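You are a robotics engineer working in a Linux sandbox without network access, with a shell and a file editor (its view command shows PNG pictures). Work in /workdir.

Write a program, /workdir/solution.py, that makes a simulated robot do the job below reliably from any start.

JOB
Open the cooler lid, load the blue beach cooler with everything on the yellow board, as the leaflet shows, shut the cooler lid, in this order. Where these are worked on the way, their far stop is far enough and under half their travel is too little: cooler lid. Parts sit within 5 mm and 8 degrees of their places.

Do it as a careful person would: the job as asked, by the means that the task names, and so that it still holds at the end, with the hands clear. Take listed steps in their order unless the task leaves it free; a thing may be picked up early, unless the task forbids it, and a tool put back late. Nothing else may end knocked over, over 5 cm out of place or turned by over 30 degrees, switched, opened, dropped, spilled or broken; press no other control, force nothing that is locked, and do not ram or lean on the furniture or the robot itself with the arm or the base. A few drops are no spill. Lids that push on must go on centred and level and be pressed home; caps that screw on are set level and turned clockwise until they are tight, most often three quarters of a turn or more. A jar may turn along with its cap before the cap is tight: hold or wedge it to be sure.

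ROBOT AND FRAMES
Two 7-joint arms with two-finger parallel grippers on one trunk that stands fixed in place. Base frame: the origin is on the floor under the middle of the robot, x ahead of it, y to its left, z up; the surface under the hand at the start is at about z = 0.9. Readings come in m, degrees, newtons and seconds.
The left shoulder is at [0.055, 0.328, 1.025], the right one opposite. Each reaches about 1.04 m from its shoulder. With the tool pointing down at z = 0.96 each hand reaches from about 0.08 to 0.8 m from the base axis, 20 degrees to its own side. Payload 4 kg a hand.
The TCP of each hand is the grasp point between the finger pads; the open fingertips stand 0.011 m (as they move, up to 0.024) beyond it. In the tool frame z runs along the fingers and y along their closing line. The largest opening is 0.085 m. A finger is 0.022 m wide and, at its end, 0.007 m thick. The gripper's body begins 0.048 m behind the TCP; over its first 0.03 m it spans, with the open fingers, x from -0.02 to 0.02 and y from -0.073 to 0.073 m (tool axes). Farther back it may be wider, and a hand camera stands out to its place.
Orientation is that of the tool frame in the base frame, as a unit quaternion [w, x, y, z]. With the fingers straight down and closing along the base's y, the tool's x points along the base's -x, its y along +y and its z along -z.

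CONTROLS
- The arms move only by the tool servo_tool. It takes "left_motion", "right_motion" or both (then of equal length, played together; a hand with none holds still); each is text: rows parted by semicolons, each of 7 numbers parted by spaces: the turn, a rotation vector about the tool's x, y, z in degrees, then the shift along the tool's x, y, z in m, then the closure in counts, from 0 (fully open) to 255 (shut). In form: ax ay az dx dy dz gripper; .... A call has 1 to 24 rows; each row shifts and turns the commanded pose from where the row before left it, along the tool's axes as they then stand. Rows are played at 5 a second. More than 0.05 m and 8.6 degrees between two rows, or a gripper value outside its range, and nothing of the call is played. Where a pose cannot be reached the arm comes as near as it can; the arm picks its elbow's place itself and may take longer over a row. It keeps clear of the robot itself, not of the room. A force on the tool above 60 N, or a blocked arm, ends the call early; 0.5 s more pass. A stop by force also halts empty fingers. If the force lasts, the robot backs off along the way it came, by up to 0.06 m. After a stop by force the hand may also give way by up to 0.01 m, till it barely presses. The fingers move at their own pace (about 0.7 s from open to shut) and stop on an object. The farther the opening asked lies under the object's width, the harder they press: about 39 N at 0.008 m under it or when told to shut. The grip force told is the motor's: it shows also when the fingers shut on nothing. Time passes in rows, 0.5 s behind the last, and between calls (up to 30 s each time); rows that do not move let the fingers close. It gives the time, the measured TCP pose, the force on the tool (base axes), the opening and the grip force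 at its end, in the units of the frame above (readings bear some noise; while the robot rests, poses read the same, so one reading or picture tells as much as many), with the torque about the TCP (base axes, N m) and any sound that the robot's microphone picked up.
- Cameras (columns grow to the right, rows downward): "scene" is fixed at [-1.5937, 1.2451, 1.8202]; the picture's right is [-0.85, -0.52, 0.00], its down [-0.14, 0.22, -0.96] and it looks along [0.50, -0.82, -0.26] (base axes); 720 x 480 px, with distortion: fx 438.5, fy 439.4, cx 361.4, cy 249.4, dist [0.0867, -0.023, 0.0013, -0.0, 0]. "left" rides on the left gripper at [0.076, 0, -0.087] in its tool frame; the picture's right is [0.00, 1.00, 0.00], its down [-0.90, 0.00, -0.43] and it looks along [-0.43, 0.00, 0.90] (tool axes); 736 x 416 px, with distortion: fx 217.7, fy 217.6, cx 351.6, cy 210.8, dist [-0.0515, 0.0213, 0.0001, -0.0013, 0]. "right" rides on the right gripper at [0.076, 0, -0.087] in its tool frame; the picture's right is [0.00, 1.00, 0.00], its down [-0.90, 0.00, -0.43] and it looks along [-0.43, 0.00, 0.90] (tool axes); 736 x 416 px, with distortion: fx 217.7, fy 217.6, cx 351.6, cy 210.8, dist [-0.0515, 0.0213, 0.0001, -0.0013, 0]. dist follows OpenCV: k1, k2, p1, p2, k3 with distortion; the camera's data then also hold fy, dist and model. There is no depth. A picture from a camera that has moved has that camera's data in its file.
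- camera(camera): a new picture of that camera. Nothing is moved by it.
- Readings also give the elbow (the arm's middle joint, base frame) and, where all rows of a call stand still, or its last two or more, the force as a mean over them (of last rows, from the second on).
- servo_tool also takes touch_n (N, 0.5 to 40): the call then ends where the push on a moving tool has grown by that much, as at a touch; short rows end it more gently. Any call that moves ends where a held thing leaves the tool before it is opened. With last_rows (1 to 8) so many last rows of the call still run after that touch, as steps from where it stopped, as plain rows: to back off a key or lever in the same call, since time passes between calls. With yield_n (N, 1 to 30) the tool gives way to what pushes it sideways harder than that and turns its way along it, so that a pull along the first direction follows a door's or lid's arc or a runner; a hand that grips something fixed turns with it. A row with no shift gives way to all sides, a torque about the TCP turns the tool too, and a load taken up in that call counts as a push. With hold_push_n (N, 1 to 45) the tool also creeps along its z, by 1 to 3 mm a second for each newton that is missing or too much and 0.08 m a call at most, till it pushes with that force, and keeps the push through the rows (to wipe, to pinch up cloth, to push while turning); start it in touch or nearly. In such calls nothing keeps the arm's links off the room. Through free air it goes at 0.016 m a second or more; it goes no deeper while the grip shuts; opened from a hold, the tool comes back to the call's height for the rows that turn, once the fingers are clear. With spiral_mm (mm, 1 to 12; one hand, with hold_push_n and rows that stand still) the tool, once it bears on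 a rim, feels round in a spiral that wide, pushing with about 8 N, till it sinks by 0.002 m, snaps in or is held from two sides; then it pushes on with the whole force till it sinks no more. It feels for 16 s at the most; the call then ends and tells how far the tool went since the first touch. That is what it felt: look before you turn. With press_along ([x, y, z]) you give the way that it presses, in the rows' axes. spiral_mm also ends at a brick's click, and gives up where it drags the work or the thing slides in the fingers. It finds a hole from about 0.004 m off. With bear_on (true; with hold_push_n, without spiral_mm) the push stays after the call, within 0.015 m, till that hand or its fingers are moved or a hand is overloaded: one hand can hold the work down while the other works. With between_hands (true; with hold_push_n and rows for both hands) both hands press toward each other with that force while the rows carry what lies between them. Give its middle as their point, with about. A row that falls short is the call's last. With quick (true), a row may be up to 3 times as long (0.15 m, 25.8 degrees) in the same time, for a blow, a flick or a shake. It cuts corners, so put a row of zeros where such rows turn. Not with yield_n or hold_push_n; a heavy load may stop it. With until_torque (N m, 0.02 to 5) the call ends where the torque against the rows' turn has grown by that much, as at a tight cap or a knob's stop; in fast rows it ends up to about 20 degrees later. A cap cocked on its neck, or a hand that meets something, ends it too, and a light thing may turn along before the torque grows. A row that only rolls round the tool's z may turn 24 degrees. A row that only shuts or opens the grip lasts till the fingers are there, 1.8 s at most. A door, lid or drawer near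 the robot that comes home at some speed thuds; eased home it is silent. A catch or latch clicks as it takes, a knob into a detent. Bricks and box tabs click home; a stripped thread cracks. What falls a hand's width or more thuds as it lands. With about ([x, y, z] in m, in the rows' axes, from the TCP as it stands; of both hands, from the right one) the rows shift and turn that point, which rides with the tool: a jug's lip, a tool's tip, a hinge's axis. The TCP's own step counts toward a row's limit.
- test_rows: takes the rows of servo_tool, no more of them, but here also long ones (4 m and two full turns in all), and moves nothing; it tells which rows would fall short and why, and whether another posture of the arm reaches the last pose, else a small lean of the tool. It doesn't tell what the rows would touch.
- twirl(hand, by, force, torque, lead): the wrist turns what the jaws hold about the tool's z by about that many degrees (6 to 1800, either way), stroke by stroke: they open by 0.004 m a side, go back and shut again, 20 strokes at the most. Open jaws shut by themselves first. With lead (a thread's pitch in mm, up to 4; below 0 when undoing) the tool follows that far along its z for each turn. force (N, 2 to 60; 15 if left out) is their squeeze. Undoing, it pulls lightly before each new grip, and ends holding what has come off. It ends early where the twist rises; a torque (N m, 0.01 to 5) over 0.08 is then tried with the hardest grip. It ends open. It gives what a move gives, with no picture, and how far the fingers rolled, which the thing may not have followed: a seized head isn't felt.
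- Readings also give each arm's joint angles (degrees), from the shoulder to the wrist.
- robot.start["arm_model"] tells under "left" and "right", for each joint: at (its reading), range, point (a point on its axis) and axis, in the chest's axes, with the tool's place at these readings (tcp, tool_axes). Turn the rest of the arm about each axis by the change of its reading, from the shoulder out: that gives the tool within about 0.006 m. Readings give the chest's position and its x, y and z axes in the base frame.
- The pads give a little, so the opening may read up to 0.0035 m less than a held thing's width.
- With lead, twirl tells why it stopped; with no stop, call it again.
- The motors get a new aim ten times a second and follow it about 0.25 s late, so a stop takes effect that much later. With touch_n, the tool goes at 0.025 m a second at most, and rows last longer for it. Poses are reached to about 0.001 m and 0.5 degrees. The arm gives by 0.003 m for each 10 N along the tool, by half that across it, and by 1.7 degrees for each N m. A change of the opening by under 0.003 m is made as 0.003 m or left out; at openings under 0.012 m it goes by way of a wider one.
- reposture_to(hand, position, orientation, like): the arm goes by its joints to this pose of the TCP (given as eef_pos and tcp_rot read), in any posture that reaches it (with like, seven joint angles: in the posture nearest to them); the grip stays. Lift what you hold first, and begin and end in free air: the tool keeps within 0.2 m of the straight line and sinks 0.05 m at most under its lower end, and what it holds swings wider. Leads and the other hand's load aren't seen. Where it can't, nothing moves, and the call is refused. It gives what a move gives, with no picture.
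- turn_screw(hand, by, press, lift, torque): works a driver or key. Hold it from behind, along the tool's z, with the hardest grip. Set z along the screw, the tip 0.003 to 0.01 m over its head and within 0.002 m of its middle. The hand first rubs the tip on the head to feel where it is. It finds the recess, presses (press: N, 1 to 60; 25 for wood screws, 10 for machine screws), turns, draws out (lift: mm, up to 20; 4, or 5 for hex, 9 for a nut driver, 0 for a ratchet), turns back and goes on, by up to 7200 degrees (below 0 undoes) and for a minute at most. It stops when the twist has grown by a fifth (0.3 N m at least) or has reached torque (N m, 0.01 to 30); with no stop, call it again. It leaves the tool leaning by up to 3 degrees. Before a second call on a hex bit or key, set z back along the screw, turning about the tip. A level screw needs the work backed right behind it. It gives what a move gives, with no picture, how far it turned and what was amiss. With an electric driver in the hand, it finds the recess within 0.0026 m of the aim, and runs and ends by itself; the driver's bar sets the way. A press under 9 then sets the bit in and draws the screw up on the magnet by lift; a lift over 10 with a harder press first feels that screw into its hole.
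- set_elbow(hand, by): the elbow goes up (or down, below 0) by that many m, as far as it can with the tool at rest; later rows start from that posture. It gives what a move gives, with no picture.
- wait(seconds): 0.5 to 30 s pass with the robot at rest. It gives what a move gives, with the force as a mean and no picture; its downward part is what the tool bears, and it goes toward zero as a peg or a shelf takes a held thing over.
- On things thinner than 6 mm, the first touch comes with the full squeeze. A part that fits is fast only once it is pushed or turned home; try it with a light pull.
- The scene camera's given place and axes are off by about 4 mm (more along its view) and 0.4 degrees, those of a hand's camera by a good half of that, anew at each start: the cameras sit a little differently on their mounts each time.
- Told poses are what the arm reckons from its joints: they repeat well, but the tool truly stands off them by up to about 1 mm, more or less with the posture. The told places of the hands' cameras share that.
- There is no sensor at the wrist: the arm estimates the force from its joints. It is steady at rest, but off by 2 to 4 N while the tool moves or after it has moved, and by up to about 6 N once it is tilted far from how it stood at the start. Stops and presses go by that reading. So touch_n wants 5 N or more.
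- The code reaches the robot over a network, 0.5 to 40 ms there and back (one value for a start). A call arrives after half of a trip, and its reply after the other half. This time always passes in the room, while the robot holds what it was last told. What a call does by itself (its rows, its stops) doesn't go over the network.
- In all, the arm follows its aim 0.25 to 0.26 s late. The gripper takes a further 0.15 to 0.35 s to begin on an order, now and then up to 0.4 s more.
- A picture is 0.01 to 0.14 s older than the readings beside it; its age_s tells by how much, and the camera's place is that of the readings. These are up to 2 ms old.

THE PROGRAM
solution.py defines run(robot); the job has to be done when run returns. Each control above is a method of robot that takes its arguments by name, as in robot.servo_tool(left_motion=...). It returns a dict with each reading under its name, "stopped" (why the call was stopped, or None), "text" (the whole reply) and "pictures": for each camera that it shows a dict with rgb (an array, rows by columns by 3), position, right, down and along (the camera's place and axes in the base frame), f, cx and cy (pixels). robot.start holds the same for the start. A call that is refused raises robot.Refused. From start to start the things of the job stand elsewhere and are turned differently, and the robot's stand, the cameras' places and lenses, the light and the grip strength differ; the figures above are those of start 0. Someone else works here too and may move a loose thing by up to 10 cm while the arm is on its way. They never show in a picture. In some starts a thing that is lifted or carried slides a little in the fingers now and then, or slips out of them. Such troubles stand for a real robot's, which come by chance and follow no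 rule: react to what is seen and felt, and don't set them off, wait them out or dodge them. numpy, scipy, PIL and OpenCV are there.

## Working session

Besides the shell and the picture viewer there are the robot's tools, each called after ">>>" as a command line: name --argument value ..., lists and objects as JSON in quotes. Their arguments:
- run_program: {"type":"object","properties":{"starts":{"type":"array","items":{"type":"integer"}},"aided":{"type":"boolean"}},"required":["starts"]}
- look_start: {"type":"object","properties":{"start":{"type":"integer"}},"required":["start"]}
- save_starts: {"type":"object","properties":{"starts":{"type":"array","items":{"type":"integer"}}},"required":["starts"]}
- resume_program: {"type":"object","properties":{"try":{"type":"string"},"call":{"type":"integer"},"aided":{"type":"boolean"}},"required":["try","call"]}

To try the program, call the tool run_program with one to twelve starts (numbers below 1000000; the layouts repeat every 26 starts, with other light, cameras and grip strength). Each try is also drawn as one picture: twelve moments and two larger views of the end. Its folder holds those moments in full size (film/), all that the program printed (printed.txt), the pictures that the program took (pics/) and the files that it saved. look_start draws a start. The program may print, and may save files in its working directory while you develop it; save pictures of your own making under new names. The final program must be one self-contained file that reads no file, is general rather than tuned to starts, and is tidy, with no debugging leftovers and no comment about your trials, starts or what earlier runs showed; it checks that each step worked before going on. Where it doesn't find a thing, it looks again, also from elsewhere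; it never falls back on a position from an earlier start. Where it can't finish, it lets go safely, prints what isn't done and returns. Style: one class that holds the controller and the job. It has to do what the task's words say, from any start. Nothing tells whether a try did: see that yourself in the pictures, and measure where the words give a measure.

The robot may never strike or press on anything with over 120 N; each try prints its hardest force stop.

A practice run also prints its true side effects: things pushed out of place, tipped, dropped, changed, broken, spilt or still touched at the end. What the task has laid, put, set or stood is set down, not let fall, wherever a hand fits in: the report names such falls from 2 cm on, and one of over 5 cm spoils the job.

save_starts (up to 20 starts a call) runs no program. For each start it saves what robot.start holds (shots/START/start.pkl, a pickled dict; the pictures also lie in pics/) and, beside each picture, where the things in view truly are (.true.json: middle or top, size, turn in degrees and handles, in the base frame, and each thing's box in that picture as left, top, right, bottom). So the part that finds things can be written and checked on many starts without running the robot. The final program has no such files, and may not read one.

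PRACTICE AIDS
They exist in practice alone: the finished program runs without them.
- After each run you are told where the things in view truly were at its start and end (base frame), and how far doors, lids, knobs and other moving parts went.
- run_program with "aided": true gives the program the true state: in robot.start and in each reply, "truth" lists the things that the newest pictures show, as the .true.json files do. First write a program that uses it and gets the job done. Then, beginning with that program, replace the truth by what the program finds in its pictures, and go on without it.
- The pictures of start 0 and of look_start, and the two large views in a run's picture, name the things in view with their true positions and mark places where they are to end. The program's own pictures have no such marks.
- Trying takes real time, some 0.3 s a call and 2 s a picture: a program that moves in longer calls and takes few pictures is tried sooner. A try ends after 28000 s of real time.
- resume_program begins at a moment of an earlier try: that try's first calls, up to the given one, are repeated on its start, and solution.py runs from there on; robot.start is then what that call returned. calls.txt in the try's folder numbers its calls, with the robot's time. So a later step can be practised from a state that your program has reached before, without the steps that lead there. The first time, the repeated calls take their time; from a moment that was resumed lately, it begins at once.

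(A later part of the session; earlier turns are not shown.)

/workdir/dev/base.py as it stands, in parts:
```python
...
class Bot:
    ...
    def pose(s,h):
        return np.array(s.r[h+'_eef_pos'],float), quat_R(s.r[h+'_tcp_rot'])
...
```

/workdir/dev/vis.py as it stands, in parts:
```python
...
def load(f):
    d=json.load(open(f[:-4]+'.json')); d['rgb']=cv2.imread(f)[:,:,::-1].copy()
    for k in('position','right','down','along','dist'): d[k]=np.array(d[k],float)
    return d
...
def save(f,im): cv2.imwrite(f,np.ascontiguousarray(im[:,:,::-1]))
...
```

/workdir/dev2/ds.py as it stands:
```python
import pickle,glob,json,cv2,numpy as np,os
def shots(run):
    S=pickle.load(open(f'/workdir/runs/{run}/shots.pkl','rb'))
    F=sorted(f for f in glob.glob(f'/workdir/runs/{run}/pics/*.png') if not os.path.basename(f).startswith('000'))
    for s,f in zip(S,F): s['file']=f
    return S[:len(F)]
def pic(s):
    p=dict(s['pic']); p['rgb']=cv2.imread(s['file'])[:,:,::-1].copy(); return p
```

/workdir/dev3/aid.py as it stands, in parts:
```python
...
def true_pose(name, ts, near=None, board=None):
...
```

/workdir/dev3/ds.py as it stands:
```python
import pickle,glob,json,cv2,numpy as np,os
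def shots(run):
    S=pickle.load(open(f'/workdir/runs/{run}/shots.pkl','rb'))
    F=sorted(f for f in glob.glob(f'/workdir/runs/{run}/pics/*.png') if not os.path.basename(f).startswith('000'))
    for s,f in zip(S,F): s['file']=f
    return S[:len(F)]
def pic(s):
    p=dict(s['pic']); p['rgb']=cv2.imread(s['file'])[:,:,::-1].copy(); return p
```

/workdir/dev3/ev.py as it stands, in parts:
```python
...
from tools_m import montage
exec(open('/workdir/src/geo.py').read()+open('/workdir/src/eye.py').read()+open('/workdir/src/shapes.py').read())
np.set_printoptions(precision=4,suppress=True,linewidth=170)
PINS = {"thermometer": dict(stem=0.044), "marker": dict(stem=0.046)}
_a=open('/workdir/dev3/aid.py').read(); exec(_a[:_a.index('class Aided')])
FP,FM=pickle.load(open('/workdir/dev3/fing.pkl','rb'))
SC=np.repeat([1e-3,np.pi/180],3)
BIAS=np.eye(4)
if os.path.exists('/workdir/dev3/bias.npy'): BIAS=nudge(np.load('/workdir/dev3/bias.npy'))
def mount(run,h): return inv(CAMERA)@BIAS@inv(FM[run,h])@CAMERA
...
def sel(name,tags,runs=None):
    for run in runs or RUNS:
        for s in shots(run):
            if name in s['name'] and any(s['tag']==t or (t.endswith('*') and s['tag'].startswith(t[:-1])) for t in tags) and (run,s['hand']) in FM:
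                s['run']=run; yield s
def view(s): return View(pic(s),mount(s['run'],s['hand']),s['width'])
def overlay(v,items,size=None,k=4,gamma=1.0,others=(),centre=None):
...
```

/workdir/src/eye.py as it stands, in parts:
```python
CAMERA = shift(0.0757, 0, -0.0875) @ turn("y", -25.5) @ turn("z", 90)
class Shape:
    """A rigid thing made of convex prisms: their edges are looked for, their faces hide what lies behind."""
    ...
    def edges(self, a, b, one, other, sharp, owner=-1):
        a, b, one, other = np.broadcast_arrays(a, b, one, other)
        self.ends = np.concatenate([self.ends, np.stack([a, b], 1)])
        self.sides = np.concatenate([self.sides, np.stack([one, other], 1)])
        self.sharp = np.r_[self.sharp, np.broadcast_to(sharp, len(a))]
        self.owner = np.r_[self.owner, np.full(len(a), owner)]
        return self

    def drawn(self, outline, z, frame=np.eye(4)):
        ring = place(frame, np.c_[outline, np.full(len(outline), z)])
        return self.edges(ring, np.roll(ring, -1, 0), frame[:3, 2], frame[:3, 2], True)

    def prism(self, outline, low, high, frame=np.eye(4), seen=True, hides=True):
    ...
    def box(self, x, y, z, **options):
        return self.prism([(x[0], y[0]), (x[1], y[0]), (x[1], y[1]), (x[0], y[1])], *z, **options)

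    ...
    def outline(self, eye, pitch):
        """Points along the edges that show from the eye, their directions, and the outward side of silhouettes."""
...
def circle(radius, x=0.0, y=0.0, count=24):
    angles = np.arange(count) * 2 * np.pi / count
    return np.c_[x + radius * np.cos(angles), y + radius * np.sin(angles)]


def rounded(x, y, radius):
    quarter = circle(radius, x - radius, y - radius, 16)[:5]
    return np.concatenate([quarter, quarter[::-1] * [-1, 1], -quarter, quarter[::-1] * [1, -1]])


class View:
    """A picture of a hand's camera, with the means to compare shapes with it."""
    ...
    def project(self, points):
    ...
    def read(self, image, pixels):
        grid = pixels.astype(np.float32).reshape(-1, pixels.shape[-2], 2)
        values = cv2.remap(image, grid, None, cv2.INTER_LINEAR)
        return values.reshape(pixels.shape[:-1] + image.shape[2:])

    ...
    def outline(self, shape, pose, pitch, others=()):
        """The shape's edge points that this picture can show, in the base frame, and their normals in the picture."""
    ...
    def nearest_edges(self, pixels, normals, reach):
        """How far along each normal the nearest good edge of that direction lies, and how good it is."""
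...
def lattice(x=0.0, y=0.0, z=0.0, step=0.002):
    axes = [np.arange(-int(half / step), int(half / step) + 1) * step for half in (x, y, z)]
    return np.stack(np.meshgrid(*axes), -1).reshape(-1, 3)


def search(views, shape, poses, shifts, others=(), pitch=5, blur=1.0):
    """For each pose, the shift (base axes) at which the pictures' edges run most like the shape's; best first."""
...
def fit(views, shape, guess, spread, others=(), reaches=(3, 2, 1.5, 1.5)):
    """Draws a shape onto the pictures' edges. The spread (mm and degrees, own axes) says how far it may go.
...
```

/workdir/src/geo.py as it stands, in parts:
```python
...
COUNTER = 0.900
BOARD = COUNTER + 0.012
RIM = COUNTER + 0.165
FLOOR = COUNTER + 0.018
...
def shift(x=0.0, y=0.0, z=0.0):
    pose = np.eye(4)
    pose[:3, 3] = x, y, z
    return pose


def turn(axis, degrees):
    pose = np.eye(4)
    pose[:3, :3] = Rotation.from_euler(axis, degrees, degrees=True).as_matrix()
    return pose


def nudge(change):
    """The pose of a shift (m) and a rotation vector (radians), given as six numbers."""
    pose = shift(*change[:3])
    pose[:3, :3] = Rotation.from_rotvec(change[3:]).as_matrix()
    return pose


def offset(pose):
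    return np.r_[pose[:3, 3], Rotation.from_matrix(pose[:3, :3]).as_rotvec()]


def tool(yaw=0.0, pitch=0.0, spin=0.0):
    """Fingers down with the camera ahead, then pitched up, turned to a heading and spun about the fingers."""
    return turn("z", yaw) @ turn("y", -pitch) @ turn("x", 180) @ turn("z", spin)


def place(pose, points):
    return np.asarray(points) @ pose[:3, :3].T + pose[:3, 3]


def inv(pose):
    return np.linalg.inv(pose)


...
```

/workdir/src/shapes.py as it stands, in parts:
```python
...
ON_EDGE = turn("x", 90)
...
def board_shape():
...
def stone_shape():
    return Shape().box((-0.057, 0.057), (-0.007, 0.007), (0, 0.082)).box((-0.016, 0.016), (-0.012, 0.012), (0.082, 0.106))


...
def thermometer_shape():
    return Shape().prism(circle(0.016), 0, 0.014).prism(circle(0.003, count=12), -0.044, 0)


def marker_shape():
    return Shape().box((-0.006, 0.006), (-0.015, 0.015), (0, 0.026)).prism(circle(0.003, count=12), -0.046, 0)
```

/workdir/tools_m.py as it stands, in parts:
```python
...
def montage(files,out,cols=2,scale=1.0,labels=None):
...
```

View /workdir/v/a.png

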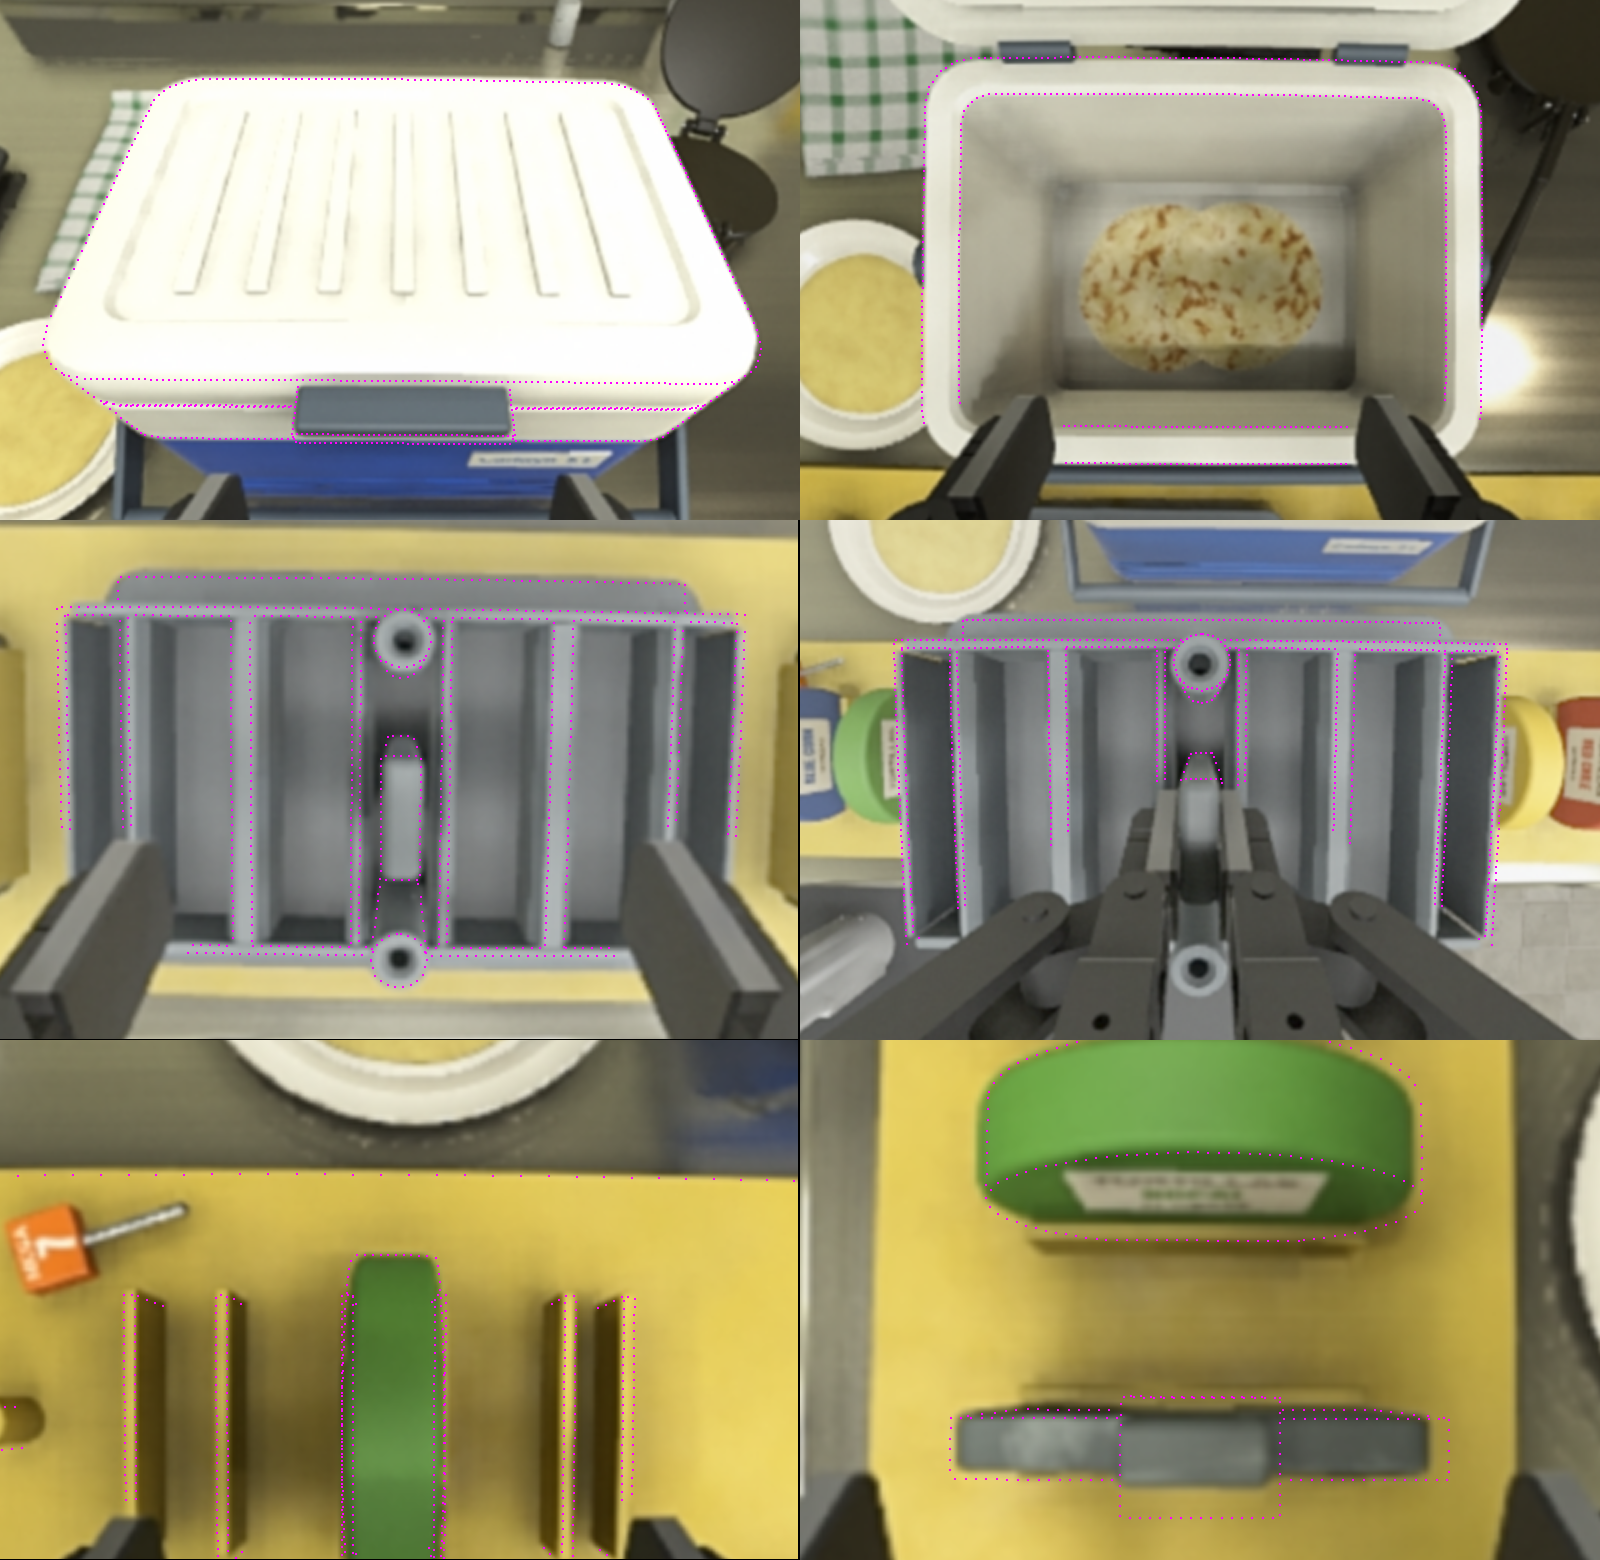

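```bash
cd /workdir; python3 - <<'EOF'
exec(open('dev3/ev.py').read())
R=['018_start10']
ims=[]
S=shots(R[0])
for s in S: s['run']=R[0]
def crop(s,name,size,k,g=0.6,dz=0.05):
    v=view(s); T=true_pose(name,s['truth'],None) if 'stone' not in name else true_pose('right stone',S[4]['truth'])
    return overlay(v,[(stone_shape(),shift(z=5))],size,k,g,centre=v.project(place(T,[0,0,dz])))
s=[s for s in S if s['name']=='left stone' and s['tag']=='mid'][0]
s=[s for s in S if s['name']=='insert' and s['tag']=='near'][0]
ims.append(crop(s,'right stone',(160,130),5))
s=[s for s in S if s['tag']=='early'][0]
ims.append(crop(s,'insert',(160,130),5))
s=[s for s in S if s['name']=='right stone' and s['tag']=='held'][0]
ims.append(overlay(view(s),[(stone_shape(),shift(z=5))],(200,130),4,0.6,centre=(352,240)))
s=[s for s in S if s['name']=='right stone' and s['tag']=='hover'][0]
ims.append(overlay(view(s),[(stone_shape(),shift(z=5))],(200,130),4,0.6,centre=(352,240)))
s=[s for s in S if s['name']=='thermometer' and s['tag']=='laid grasp'][0]
ims.append(overlay(view(s),[(thermometer_shape(),true_pose('thermometer',s['truth']))],(160,130),5,1,centre=(352,225)))
s=[s for s in S if s['name']=='marker' and s['tag']=='held2'][0]
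ims.append(overlay(view(s),[(marker_shape(),true_pose('marker',s['truth']))],(160,130),5,1,centre=(352,215)))
montage(ims,'v/a.png',2)
EOF
```

```text
(no output)
```

View /workdir/v/a.png

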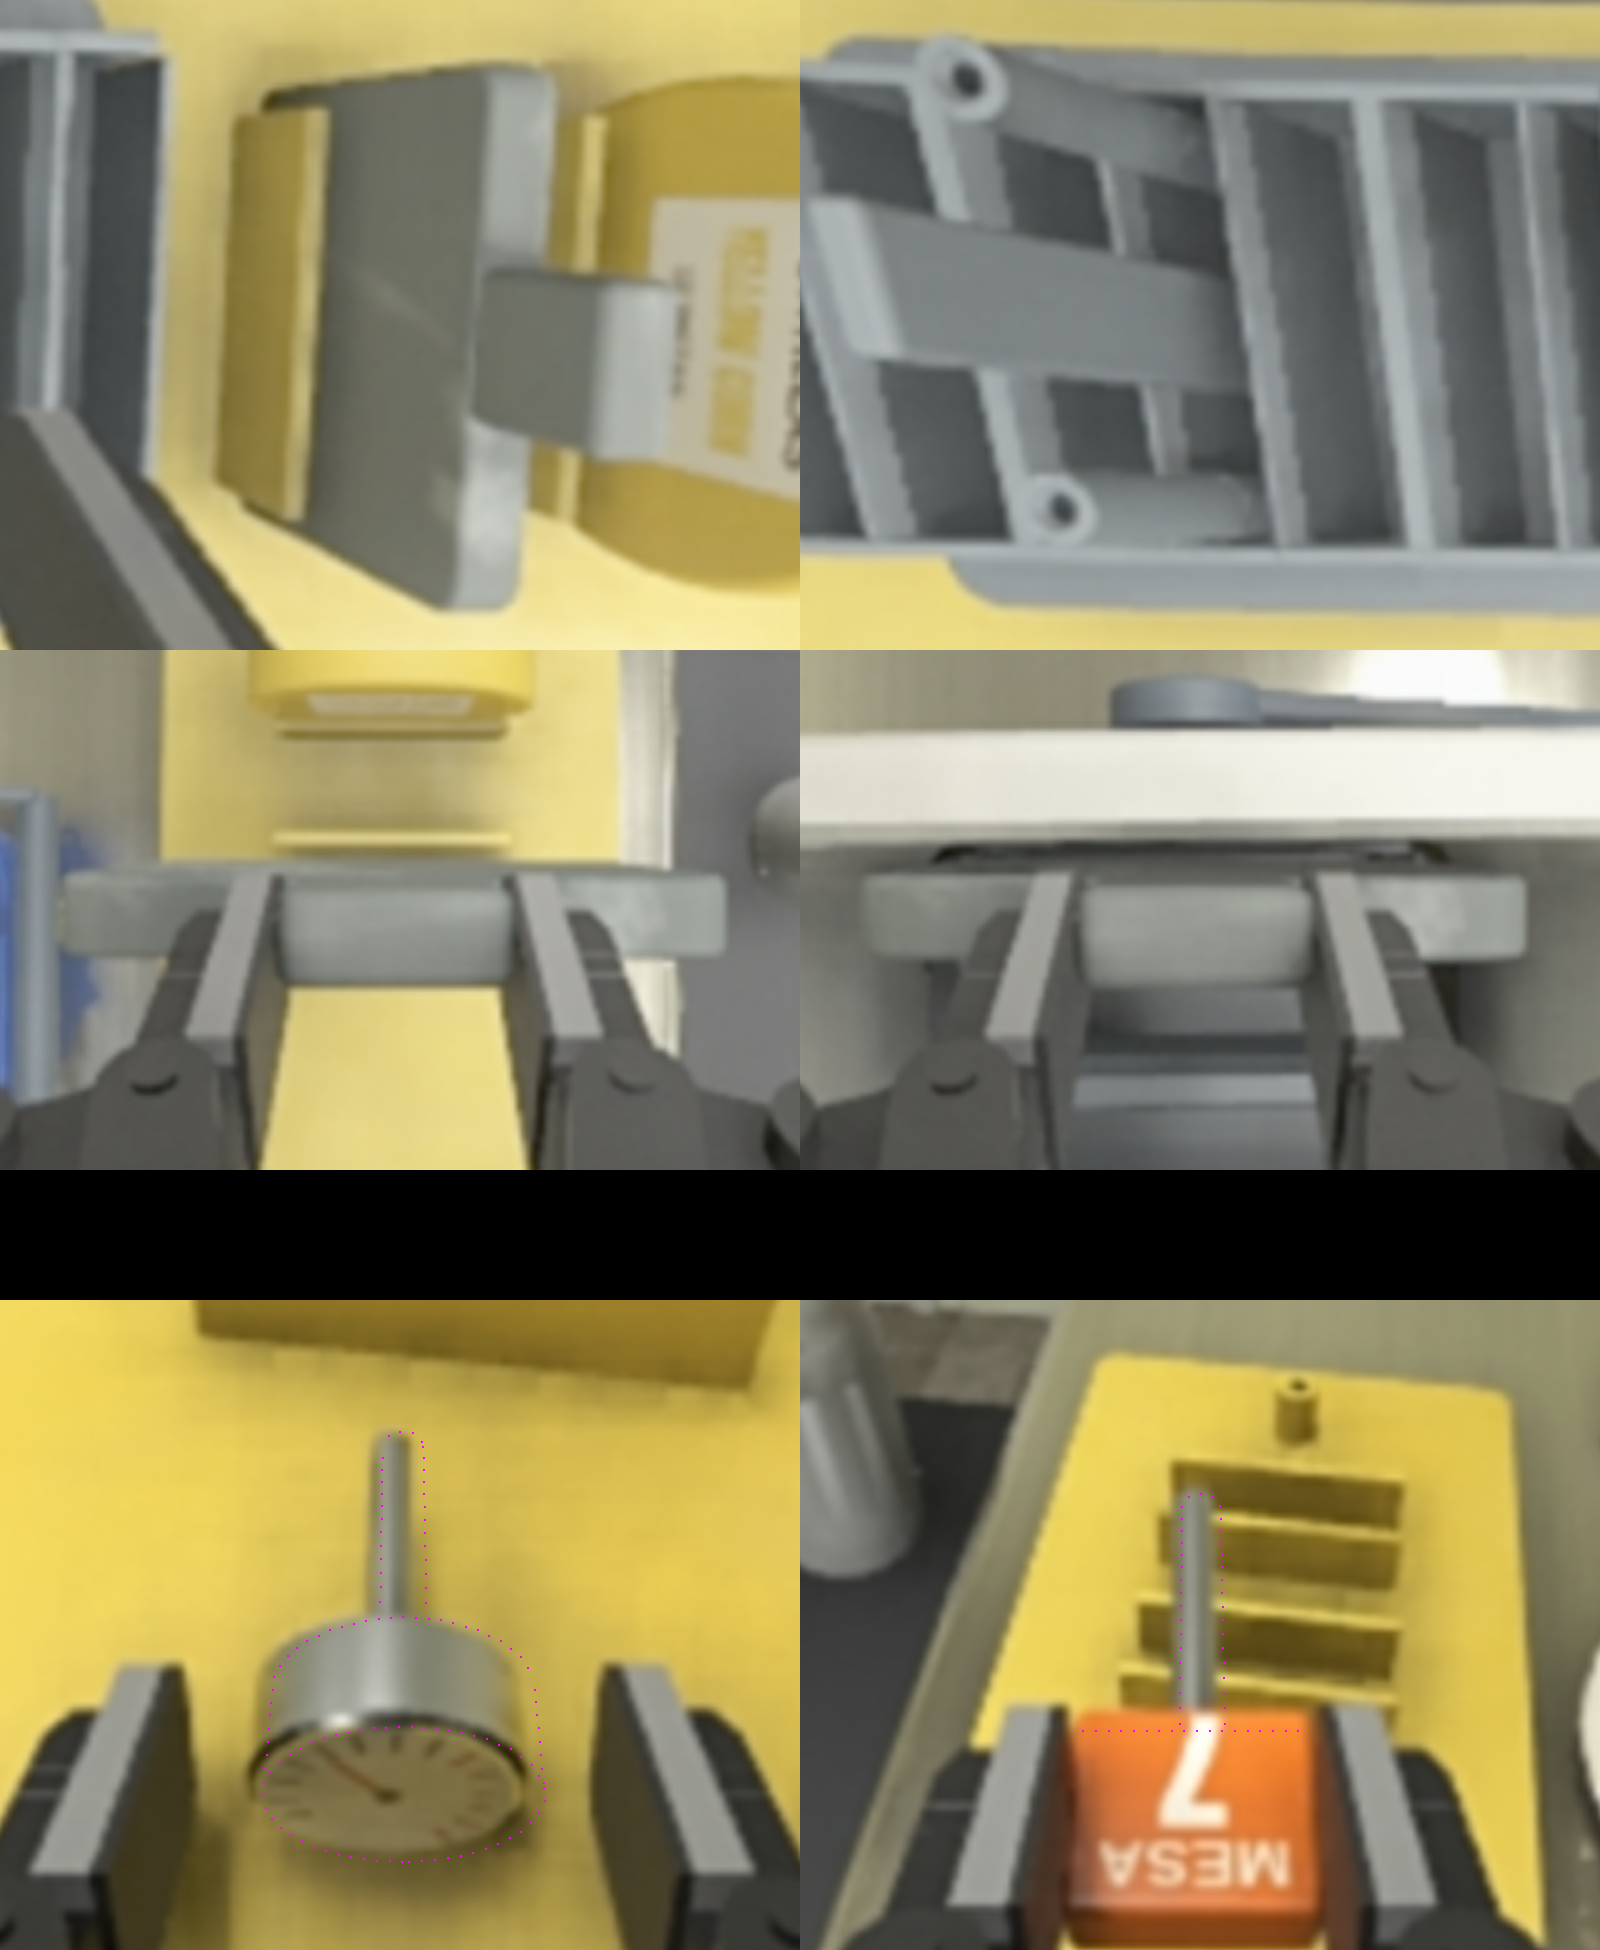

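```bash
cd /workdir; cat > dev3/ref.py <<'EOF'
exec(open('/workdir/dev3/ev.py').read())
P=dict(cx=104,cy=144,cr=25,ox=85,oy=125,orad=15,col=35, lx=104,ly=144,lr=25,lz=22,lz0=1,tx=124,ty=40,tz0=10,tz1=18,
  bx=105,by=460,br=12,h1=168,h2=190,h3=238,h4=272,h5=318,h6=352,hx=50,hw=2,hz=32,
  ibx=82.5,iby=122.5,ibz=12,ibr=12,px=16,py=5,pz=122,wi=59.5,wo=62.5,wz=55,d1=16,d2=57,d3=98.5,d4=120,w1=1.5,w2=3.5,w3=1.5,w4=1,tz=96,tr=8.5,tc=48,hr=4,
  sx=57,sy=7,sz=82,sr=8,stx=16,stz=106,sty=7, pr=57.5,ph=13,pc=48.5,  thr=16,thh=14,ts=3,tl=44, mx=6,my=15,mh=28,ms=3,ml=44)
class D(dict):
    __getattr__=lambda s,k: s[k]*1e-3
def build(name,P):
    p=D(P)
    if 'cooler' in name:
        shut='shut' in name
        s=Shape().prism(rounded(p.cx,p.cy,p.cr),RIM-p.col,RIM,hides=shut)
        if shut: return s.prism(rounded(p.lx,p.ly,p.lr),RIM+p.lz0,RIM+p.lz).box((-p.tx,-0.1),(-p.ty,p.ty),(RIM+p.tz0,RIM+p.tz1))
        s.drawn(rounded(p.ox,p.oy,p.orad),RIM)
        for side in (1, -1):
            s.box(sorted((0.086 * side, 0.103 * side)), (-0.13, 0.13), (COUNTER, RIM - 0.001), seen=False)
            s.box((-0.09, 0.09), sorted((0.126 * side, 0.143 * side)), (COUNTER, RIM - 0.001), seen=False)
        return s
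    if name=='board':
        s=Shape().prism(rounded(p.bx,p.by,p.br),COUNTER,BOARD)
        for k in(1,-1):
            for y in(p.h1,p.h2,p.h3,p.h4,p.h5,p.h6): s.box((-p.hx,p.hx),(y*k-p.hw,y*k+p.hw),(BOARD,BOARD+p.hz))
        return s
    if name=='insert':
        s=Shape().prism(rounded(p.ibx,p.iby,p.ibr),0,p.ibz).box((-p.px,p.px),(-p.py,p.py),(0.02,p.pz))
        for k in(1,-1):
            s.box(sorted((p.wi*k,p.wo*k)),(-p.d4-p.w4,p.d4+p.w4),(p.ibz,p.wz))
            for y,h in((p.d1,p.w1),(p.d2,p.w2),(p.d3,p.w3),(p.d4,p.w4)): s.box((-p.wi,p.wi),(y*k-h,y*k+h),(p.ibz,p.wz))
            s.prism(circle(p.tr,p.tc*k,0,12),0.02,p.tz).drawn(circle(p.hr,p.tc*k,0,12),p.tz)
        return s
    if 'stone' in name: return Shape().prism(rounded(p.sx,p.sz/2,p.sr)+[0,p.sz/2],-p.sy,p.sy,ON_EDGE).box((-p.stx,p.stx),(-p.sty,p.sty),(p.sz,p.stz))
    if 'pack' in name:
        a=np.linspace(-1.0,np.pi+1.0,28); return Shape().prism(np.c_[p.pr*np.cos(a),p.pc+p.pr*np.sin(a)],-p.ph,p.ph,ON_EDGE)
    if name=='thermometer': return Shape().prism(circle(p.thr),0,p.thh).prism(circle(p.ts,count=12),-p.tl,0)
    return Shape().box((-p.mx,p.mx),(-p.my,p.my),(0,p.mh)).prism(circle(p.ms,count=12),-p.ml,0)
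PINS['marker']['stem']=0.044
runs=['018_start10','018_start11','018_start13','018_start15','018_start12','017_start3','017_start6','017_start7']
data=[]
def add(name,tags,obj=None):
    for s in sel(name,tags,runs):
        n=obj or s['name']
        near=None
        if n in PINS: near=turn('z',98+180)@turn('y',90)
        if 'stone' in n: near=s['tcp']
        T=true_pose(n,s['truth'],near if n in PINS else None) if 'stone' not in n else true_pose(n,s['truth'],shift(*near[:3,3]))
        if T is None: continue
        oth=[]
        if n!='board' and ('pack' in n or 'stone' in n):
            B=true_pose('board',s['truth'])
            if B is not None: oth=[(board_shape(),B)]
        v=view(s); del v.free; v.free=view(s).free
        data.append(dict(n=n,v=v,T=T,oth=oth,x=np.zeros(6),tag=s['tag']))
add('shut cooler',['mid','near']); add('open cooler',['mid','after marker']); add('thermometer',['far'],'board'); add('marker',['laid mid'],'board')
add('insert',['near','held']); add('stone',['mid']); add('left stone',['near']); add('green',['mid','near']); add('red',['held']); add('thermometer',['laid near']); add('marker',['laid near'])
print(len(data))
keys=list(P); P0=dict(P); bias=np.zeros(6); SIG=np.array([.6,.6,.4,.15,.15,.4])*SC
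for d in data: d['cam']=d['v'].pose.copy()
for it in range(5):
    reach=(3,2.5,2,1.5,1.5)[it]
    names={d['n'] for d in data}; base={n:build(n,P) for n in names}
    dE={n:[(i,(build(n,{**P,k:P[k]+0.1}).ends-base[n].ends)/0.1) for i,k in enumerate(keys)] for n in names}
    dE={n:[(i,e) for i,e in L if abs(e).max()>0] for n,L in dE.items()}
    K=len(keys)+6; A=np.zeros((K,K)); b=np.zeros(K); keep=[]
    for d in data:
        v=d['v']; sh=base[d['n']]; T=d['T']@(shift(z=RIM) if 'cooler' in d['n'] else shift(z=BOARD) if d['n']=='board' else np.eye(4)); Z=inv(T)@d['T']
        v.pose=v.tool@nudge(bias*SC)@inv(v.tool)@d['cam']
        W=T@nudge(d['x']*SIG)@Z
        pts,nr=v.outline(sh,W,2.5,d['oth']); loc=place(inv(W),pts); px=v.project(pts)
        if len(pts)<20: keep.append(None); continue
        a,e=sh.ends[:,0],sh.ends[:,1]-sh.ends[:,0]; t=np.clip(((loc[:,None]-a)*e).sum(2)/((e*e).sum(1)+1e-14),0,1)
        j=np.linalg.norm(a+t[...,None]*e-loc[:,None],axis=2).argmin(1); t=t[np.arange(len(j)),j][:,None]
        m,q=v.nearest_edges(px,nr,reach); w=q/(1+(m/(reach/2))**2)**2*min(1,150/len(m))
        J=np.zeros((len(m),K)); dp=lambda X:((v.project(X)-px)*nr).sum(1)
        for i,E in dE[d['n']]: J[:,i]=dp(place(W,loc+0.1*(E[j,0]*(1-t)+E[j,1]*t)))/0.1
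        for i in range(6): J[:,len(keys)+i]=dp(place(v.tool@nudge(-np.eye(6)[i]*SC*0.01)@inv(v.tool),pts))/0.01
        G=np.array([dp(place(T@nudge((d['x']+0.01*u)*SIG)@Z,loc))/0.01 for u in np.eye(6)]).T
        H=np.linalg.inv(G.T*w@G+np.eye(6)); g=G.T@(w*m)-d['x']; C=J.T*w@G
        A+=J.T*w@J-C@H@C.T; b+=J.T@(w*m)-C@H@g; keep.append((H,g,C)); d['q']=np.mean(np.minimum(q/.5,1)/(1+m**4))
    pr=np.r_[[1/(0.05 if k in('cx','cy','bx','by','pz') else 3)**2 for k in keys],np.ones(6)*0.1]
    st=np.linalg.solve(A+np.diag(pr),b-pr*np.r_[[P[k]-P0[k] for k in keys],bias])
    for i,k in enumerate(keys): P[k]+=st[i]
    bias+=st[-6:]
    for d,kk in zip(data,keep):
        if kk: d['x']+=kk[0]@(kk[1]-kk[2].T@st)
    print('bias',bias)
print({k:round(float(v),1) for k,v in P.items()})
for n,tag in sorted({(d['n'],d['tag']) for d in data}):
    L=[d for d in data if d['n']==n and d['tag']==tag and 'q' in d]; X=np.array([d['x']*SIG/SC for d in L]); print(n,tag,len(L),'q %.2f'%np.mean([d['q'] for d in L]),X.mean(0).round(1),X.std(0).round(1))
np.save('dev3/bias_new.npy',offset(nudge(bias*SC)@BIAS))
EOF
time python3 dev3/ref.py
```

```text
130
bias [ 0.0768 -0.0156 -0.5654  0.0349 -0.0603  0.01  ]
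bias [ 0.037   0.0994 -0.6846  0.0934 -0.0658  0.0212]
bias [-0.016   0.1723 -0.6986  0.126  -0.0593  0.0286]
bias [-0.0465  0.2204 -0.6895  0.1468 -0.0501  0.0323]
bias [-0.0749  0.2449 -0.691   0.1562 -0.0465  0.0361]
{'cx': 104.1, 'cy': 143.9, 'cr': 25.1, 'ox': 85.7, 'oy': 125.1, 'orad': 13.8, 'col': 36.0, 'lx': 106.3, 'ly': 143.9, 'lr': 27.9, 'lz': 22.3, 'lz0': 6.3, 'tx': 123.7, 'ty': 40.2, 'tz0': 10.9, 'tz1': 15.3, 'bx': 105.0, 'by': 460.0, 'br': 12.8, 'h1': 169.1, 'h2': 191.0, 'h3': 238.1, 'h4': 272.1, 'h5': 318.1, 'h6': 352.0, 'hx': 49.7, 'hw': 2.5, 'hz': 32.7, 'ibx': 83.6, 'iby': 123.3, 'ibz': 15.9, 'ibr': 13.5, 'px': 15.3, 'py': 4.9, 'pz': 122.0, 'wi': 59.3, 'wo': 63.3, 'wz': 54.9, 'd1': 15.6, 'd2': 56.1, 'd3': 97.7, 'd4': 120.7, 'w1': 1.3, 'w2': 3.7, 'w3': 1.5, 'w4': 1.4, 'tz': 95.9, 'tr': 8.9, 'tc': 47.9, 'hr': 4.0, 'sx': 56.1, 'sy': 6.8, 'sz': 77.7, 'sr': 2.6, 'stx': 14.8, 'stz': 105.4, 'sty': 6.6, 'pr': 57.4, 'ph': 12.5, 'pc': 48.9, 'thr': 15.4, 'thh': 14.0, 'ts': 2.9, 'tl': 42.9, 'mx': 5.3, 'my': 14.6, 'mh': 27.3, 'ms': 3.0, 'ml': 42.7}
board far 8 q 0.85 [-0.1  0.1 -0.   0.   0.   0.1] [0.5 0.6 0.1 0.1 0.  0.3]
board laid mid 9 q 0.95 [-0.3 -0.  -0.  -0.   0.  -0. ] [0.5 0.3 0.2 0.1 0.1 0.4]
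green pack mid 8 q 0.72 [ 0.2 -0.3 -0.1  0.   0.   0. ] [0.3 0.3 0.1 0.  0.  0.1]
green pack near 8 q 0.77 [ 0.2 -0.1  0.1  0.   0.   0.1] [0.3 0.4 0.  0.  0.  0.2]
insert held 8 q 0.83 [-0.2 -0.   0.1  0.   0.   0. ] [0.5 0.5 0.4 0.  0.  0.1]
insert near 8 q 0.82 [ 0.2 -0.2 -0.   0.   0.   0. ] [0.5 0.5 0.2 0.  0.  0.2]
left stone mid 8 q 0.81 [ 0.2 -0.1 -0.   0.   0.  -0. ] [0.4 0.4 0.1 0.  0.  0.2]
left stone near 8 q 0.80 [-0.2 -0.1 -0.   0.  -0.  -0. ] [0.3 0.5 0.1 0.  0.  0.2]
marker laid near 9 q 0.82 [ 0.1 -0.5  0.1 -0.  -0.   0. ] [0.5 0.6 0.5 0.  0.  0. ]
open cooler after marker 8 q 0.93 [-0.1 -0.2  0.1 -0.  -0.  -0.1] [0.6 0.4 0.4 0.  0.  0.3]
open cooler mid 8 q 0.90 [-0.4 -0.2 -0.2 -0.   0.  -0. ] [0.5 0.5 0.4 0.  0.  0.3]
red pack held 8 q 0.86 [ 0.1 -0.4  0.   0.   0.  -0. ] [0.4 0.5 0.2 0.1 0.  0.1]
right stone mid 8 q 0.79 [-0.1 -0.1  0.   0.  -0.  -0. ] [0.5 0.3 0.  0.  0.  0.2]
shut cooler mid 8 q 0.72 [ 0.1  0.2 -0.1 -0.   0.   0.1] [0.3 0.4 0.3 0.  0.  0.1]
shut cooler near 8 q 0.74 [ 0.  -0.2  0.2 -0.   0.   0.1] [0.2 0.3 0.3 0.  0.1 0.1]
thermometer laid near 8 q 0.78 [-0.1 -0.6 -0.1  0.   0.  -0. ] [0.3 0.5 0.2 0.  0.  0. ]
real	0m18.099s
user	0m22.326s
sys	0m0.974s
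```

```bash
cd /workdir; python3 - <<'EOF'
import pickle,numpy as np
P,FM=pickle.load(open('dev3/fing.pkl','rb'))
Q=(P+[0,0,-0.0007])*1000*[1,-1,1]
print([[round(float(v),1) for v in r] for r in Q.reshape(-1,6)])
rows=[", ".join(f"{v:.1f}" for v in r) for r in Q.reshape(-1,6)]
txt="FINGER_EDGES = np.array([\n"+"".join("    "+", ".join(f"({r})" for r in rows[i:i+3])+",\n" for i in range(0,len(rows),3))+"]) / 1000\n"
open('src/shapes.py','w').write('''

# Straight outlines of one open finger and of the palm, in the tool frame (two ends each).
'''+txt+'''# What one half of the gripper covers in the picture, open and shut.
FINGERS = np.array([
    [(11, 0, -48), (11, 26, -48), (-11, 43, -27), (-11, 43, 12), (11, 42, 10), (11, 56, 8), (13, 76, -34), (13, 76, -75)],
    [(11, 0, -48), (11, 0, -30), (-11, 0, -14), (-11, 0, 23), (11, 0, 21), (11, 14, 20), (13, 35, -21), (13, 68, -75)],
]) / 1000
ON_EDGE = turn("x", 90)


def finger_shape():
    ends = np.r_[FINGER_EDGES, FINGER_EDGES * [1, -1, 1, 1, -1, 1]]
    return Shape().edges(ends[:, :3], ends[:, 3:], [1, 0, 0], [1, 0, 0], True)


def cooler_shape(shut):
    shape = Shape().prism(rounded(0.104, 0.144, 0.025), RIM - 0.036, RIM, hides=shut)
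    if shut:
        shape.prism(rounded(0.1055, 0.144, 0.027), RIM + 0.005, RIM + 0.0223)
        return shape.box((-0.1237, -0.1), (-0.04, 0.04), (RIM + 0.0108, RIM + 0.0155))
    shape.drawn(rounded(0.0856, 0.125, 0.014), RIM)
    for side in (1, -1):
        shape.box(sorted((0.0865 * side, 0.103 * side)), (-0.13, 0.13), (COUNTER, RIM - 0.001), seen=False)
        shape.box((-0.09, 0.09), sorted((0.126 * side, 0.143 * side)), (COUNTER, RIM - 0.001), seen=False)
    return shape


def board_shape():
    shape = Shape().prism(rounded(0.105, 0.46, 0.013), COUNTER, BOARD)
    for side in (1, -1):
        for y in (0.169, 0.191, 0.238, 0.272, 0.318, 0.352):
            shape.box((-0.05, 0.05), (y * side - 0.0023, y * side + 0.0023), (BOARD, BOARD + 0.0325))
        shape.prism(circle(0.0085, 0, 0.41 * side, 12), BOARD, BOARD + 0.032)
    return shape


def insert_shape():
    shape = Shape().prism(rounded(0.0835, 0.1232, 0.0135), 0, 0.016).box((-0.0153, 0.0153), (-0.005, 0.005), (0.02, 0.122))
    for side in (1, -1):
        shape.box(sorted((0.0593 * side, 0.0633 * side)), (-0.122, 0.122), (0.016, 0.055))
        for y, half in ((0.0156, 0.0013), (0.0561, 0.0037), (0.0977, 0.0015), (0.1207, 0.0014)):
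            shape.box((-0.0593, 0.0593), (y * side - half, y * side + half), (0.016, 0.055))
        shape.prism(circle(0.0089, 0.048 * side, 0, 12), 0.02, 0.096).drawn(circle(0.004, 0.048 * side, 0, 12), 0.096)
    return shape


def stone_shape():
    shape = Shape().box((-0.0562, 0.0562), (-0.0068, 0.0068), (0, 0.078))
    return shape.box((-0.015, 0.015), (-0.0067, 0.0067), (0.078, 0.1055))


def pack_shape():
    angles = np.linspace(-1.0, np.pi + 1.0, 28)
    return Shape().prism(np.c_[0.0574 * np.cos(angles), 0.0487 + 0.0574 * np.sin(angles)], -0.0126, 0.0126, ON_EDGE)


def thermometer_shape():
    return Shape().prism(circle(0.0156), 0, 0.014).prism(circle(0.003, count=12), -0.043, 0)


def marker_shape():
    return Shape().box((-0.0055, 0.0055), (-0.0147, 0.0147), (0, 0.0275)).prism(circle(0.003, count=12), -0.043, 0)
''')
np.save('dev3/bias.npy',[0,0,-0.0007,0,0,0])
EOF
sed -i 's/"marker": dict(stem=0.046)/"marker": dict(stem=0.044)/' dev3/ev.py
cat > src/find.py <<'EOF'


def camera_mount(picture):
    """How the camera really sits on its hand, from where the open fingers show in the picture."""
    view, fingers = View(picture, np.eye(4), None), finger_shape()
    guess = search([view], fingers, [view.tool], lattice(0.006, 0.006, 0.011, 0.001), blur=1.5)[0][1]
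    pose, support = fit([view], fingers, guess, (4, 4, 6, 0.4, 0.4, 0.4), reaches=(4, 3, 2, 1.5, 1.5))
    return inv(CAMERA) @ inv(pose) @ view.tool @ CAMERA, support
EOF
sed -i "s#+open('/workdir/src/shapes.py').read())#+open('/workdir/src/shapes.py').read()+open('/workdir/src/find.py').read())#" dev3/ev.py
python3 - <<'EOF'
exec(open('dev3/ev.py').read())
E={1:[],2:[],4:[]}
t=time.time()
for (run,h) in FM:
    L=[s for s in shots(run) if s['hand']==h and s['width']>0.0845]
    ims=[cv2.imread(f'runs/{run}/pics/000_{h}.png')[:,:,::-1]]+[pic(s)['rgb'] for s in L[:3]]
    for n in E:
        p=dict(L[0]['pic']); p['rgb']=np.mean(ims[:n],0)
        m,q=camera_mount(p); d=CAMERA@m@inv(mount(run,h))@inv(CAMERA)
        E[n].append(np.r_[offset(d)/SC,(place(d,[0,0,0.15])-[0,0,0.15])*1000,q])
print(time.time()-t)
for n in E: X=np.array(E[n]); print(n,'std',X[:,:9].std(0).round(2),'max',abs(X[:,:9]).max(0).round(2),'qmin',X[:,9].min().round(2))
# colours
def hsv(v,pts): 
    c=v.read(v.rgb,v.project(np.array(pts))).mean(0); return cv2.cvtColor(np.float32([[c/255]]),cv2.COLOR_RGB2HSV)[0,0]
C={}
for s in sel('board',['survey']):
    v=view(s); t=s['truth']
    for n in('yellow pack','blue pack','green pack','red pack'):
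        T=true_pose(n,t); side=np.sign(v.pose[1,3]-T[1,3])
        C.setdefault(n+' top',[]).append(hsv(v,place(T,[[0,0,0.106]]))); C.setdefault(n+' face',[]).append(hsv(v,place(T,[[0,0.013*side,0.097]])))
    B=true_pose('board',t); C.setdefault('board',[]).append(hsv(v,place(B,[[0.09,-0.15,BOARD]])))
    C.setdefault('counter',[]).append(hsv(v,place(B,[[0.14,0.35,COUNTER]]))); C.setdefault('counter r',[]).append(hsv(v,place(B,[[0.16,-0.35,COUNTER]])))
for s in sel('marker',['laid mid']):
    v=view(s); T=true_pose('marker',s['truth'],turn('z',278)@turn('y',90)); C.setdefault('flag',[]).append(hsv(v,place(T,[[-0.006,0.011,0.006]])))
for s in sel('open cooler',['after marker']):
    v=view(s); T=true_pose('open cooler',s['truth']); C.setdefault('rim',[]).append(hsv(v,place(T,[[0,0.135,RIM]])))
    for n,y in(('yellow',.078),('blue',.035),('red',-.035),('green',-.078)): C.setdefault(n+' in',[]).append(hsv(v,place(T,[[0,y,FLOOR+.126]])))
    C.setdefault('stone in',[]).append(hsv(v,place(T,[[0,.1093,FLOOR+.126]]))); C.setdefault('flag in',[]).append(hsv(v,place(T,[[-.048,0,FLOOR+.127]])))
for s in sel('thermometer',['laid mid']):
    v=view(s); T=true_pose('thermometer',s['truth'],turn('z',278)@turn('y',90)); C.setdefault('therm head',[]).append(hsv(v,place(T,[[-0.016,0,0.007]]))); C.setdefault('therm stem',[]).append(hsv(v,place(T,[[-0.003,0,-0.02]])))
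for k,L in C.items(): L=np.array(L); L[:,0]=np.where(L[:,0]>300,L[:,0]-360,L[:,0]); print('%-16s'%k,L.min(0).round(2),L.max(0).round(2))
EOF
```

```text
[[11.0, 49.4, 7.2, 11.0, 44.0, 7.1], [8.0, 42.1, 8.8, -8.0, 43.7, 12.5], [-11.0, 43.1, 5.4, -11.0, 43.0, -25.5], [11.0, 44.5, 2.9, 11.0, 44.5, -25.1], [11.0, 49.8, -5.4, 11.0, 49.7, -25.5], [11.0, 49.3, -26.9, 11.0, 45.7, -26.8], [16.0, 31.4, -47.6, 16.0, 21.8, -58.9], [12.8, 70.9, -63.2, 12.8, 73.6, -42.4], [9.5, 15.8, -48.7, 9.5, 9.1, -48.7], [9.1, 7.2, -48.7, 9.1, 1.5, -50.3], [6.6, 68.8, -33.6, 6.6, 63.4, -31.7]]
5.322580575942993
1 std [0.08 0.02 0.04 0.03 0.08 0.03 0.28 0.09 0.04] max [0.2  0.04 0.12 0.09 0.25 0.08 0.8  0.27 0.12] qmin 0.9
2 std [0.07 0.06 0.05 0.12 0.08 0.13 0.27 0.26 0.06] max [0.18 0.28 0.21 0.54 0.21 0.65 0.65 1.13 0.21] qmin 0.87
4 std [0.05 0.06 0.05 0.12 0.07 0.13 0.22 0.25 0.05] max [0.13 0.28 0.19 0.52 0.18 0.64 0.54 1.09 0.2 ] qmin 0.86
yellow pack top  [40.89  0.57  0.75] [52.38  0.73  1.  ]
yellow pack face [39.04  0.76  0.37] [45.28  0.88  0.62]
blue pack top    [223.84   0.42   0.41] [230.82   0.55   0.67]
blue pack face   [221.09   0.4    0.22] [229.77   0.56   0.43]
green pack top   [85.99  0.52  0.44] [99.1   0.59  0.67]
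green pack face  [79.6   0.61  0.25] [95.07  0.73  0.45]
red pack top     [6.34 0.61 0.65] [10.1   0.72  0.94]
red pack face    [10.29  0.79  0.35] [12.79  0.88  0.52]
board            [40.93  0.02  0.48] [174.14   0.68   0.87]
counter          [32.65  0.24  0.3 ] [55.22  0.46  0.48]
counter r        [32.27  0.21  0.21] [48.87  0.4   0.36]
flag             [0. 0. 0.] [27.03  0.84  1.  ]
rim              [30.75  0.05  0.74] [58.31  0.23  1.  ]
yellow in        [40.52  0.66  0.7 ] [48.32  0.76  1.  ]
blue in          [224.33   0.38   0.37] [232.93   0.51   0.67]
red in           [6.95 0.66 0.58] [9.63 0.73 0.83]
green in         [84.63  0.5   0.4 ] [98.55  0.55  0.63]
stone in         [39.01  0.06  0.3 ] [149.54   0.19   0.51]
flag in          [19.22  0.73  0.66] [22.8   0.79  0.87]
therm head       [0. 0. 0.] [220.17   0.14   0.91]
therm stem       [0. 0. 0.] [50.25  0.37  0.68]
```

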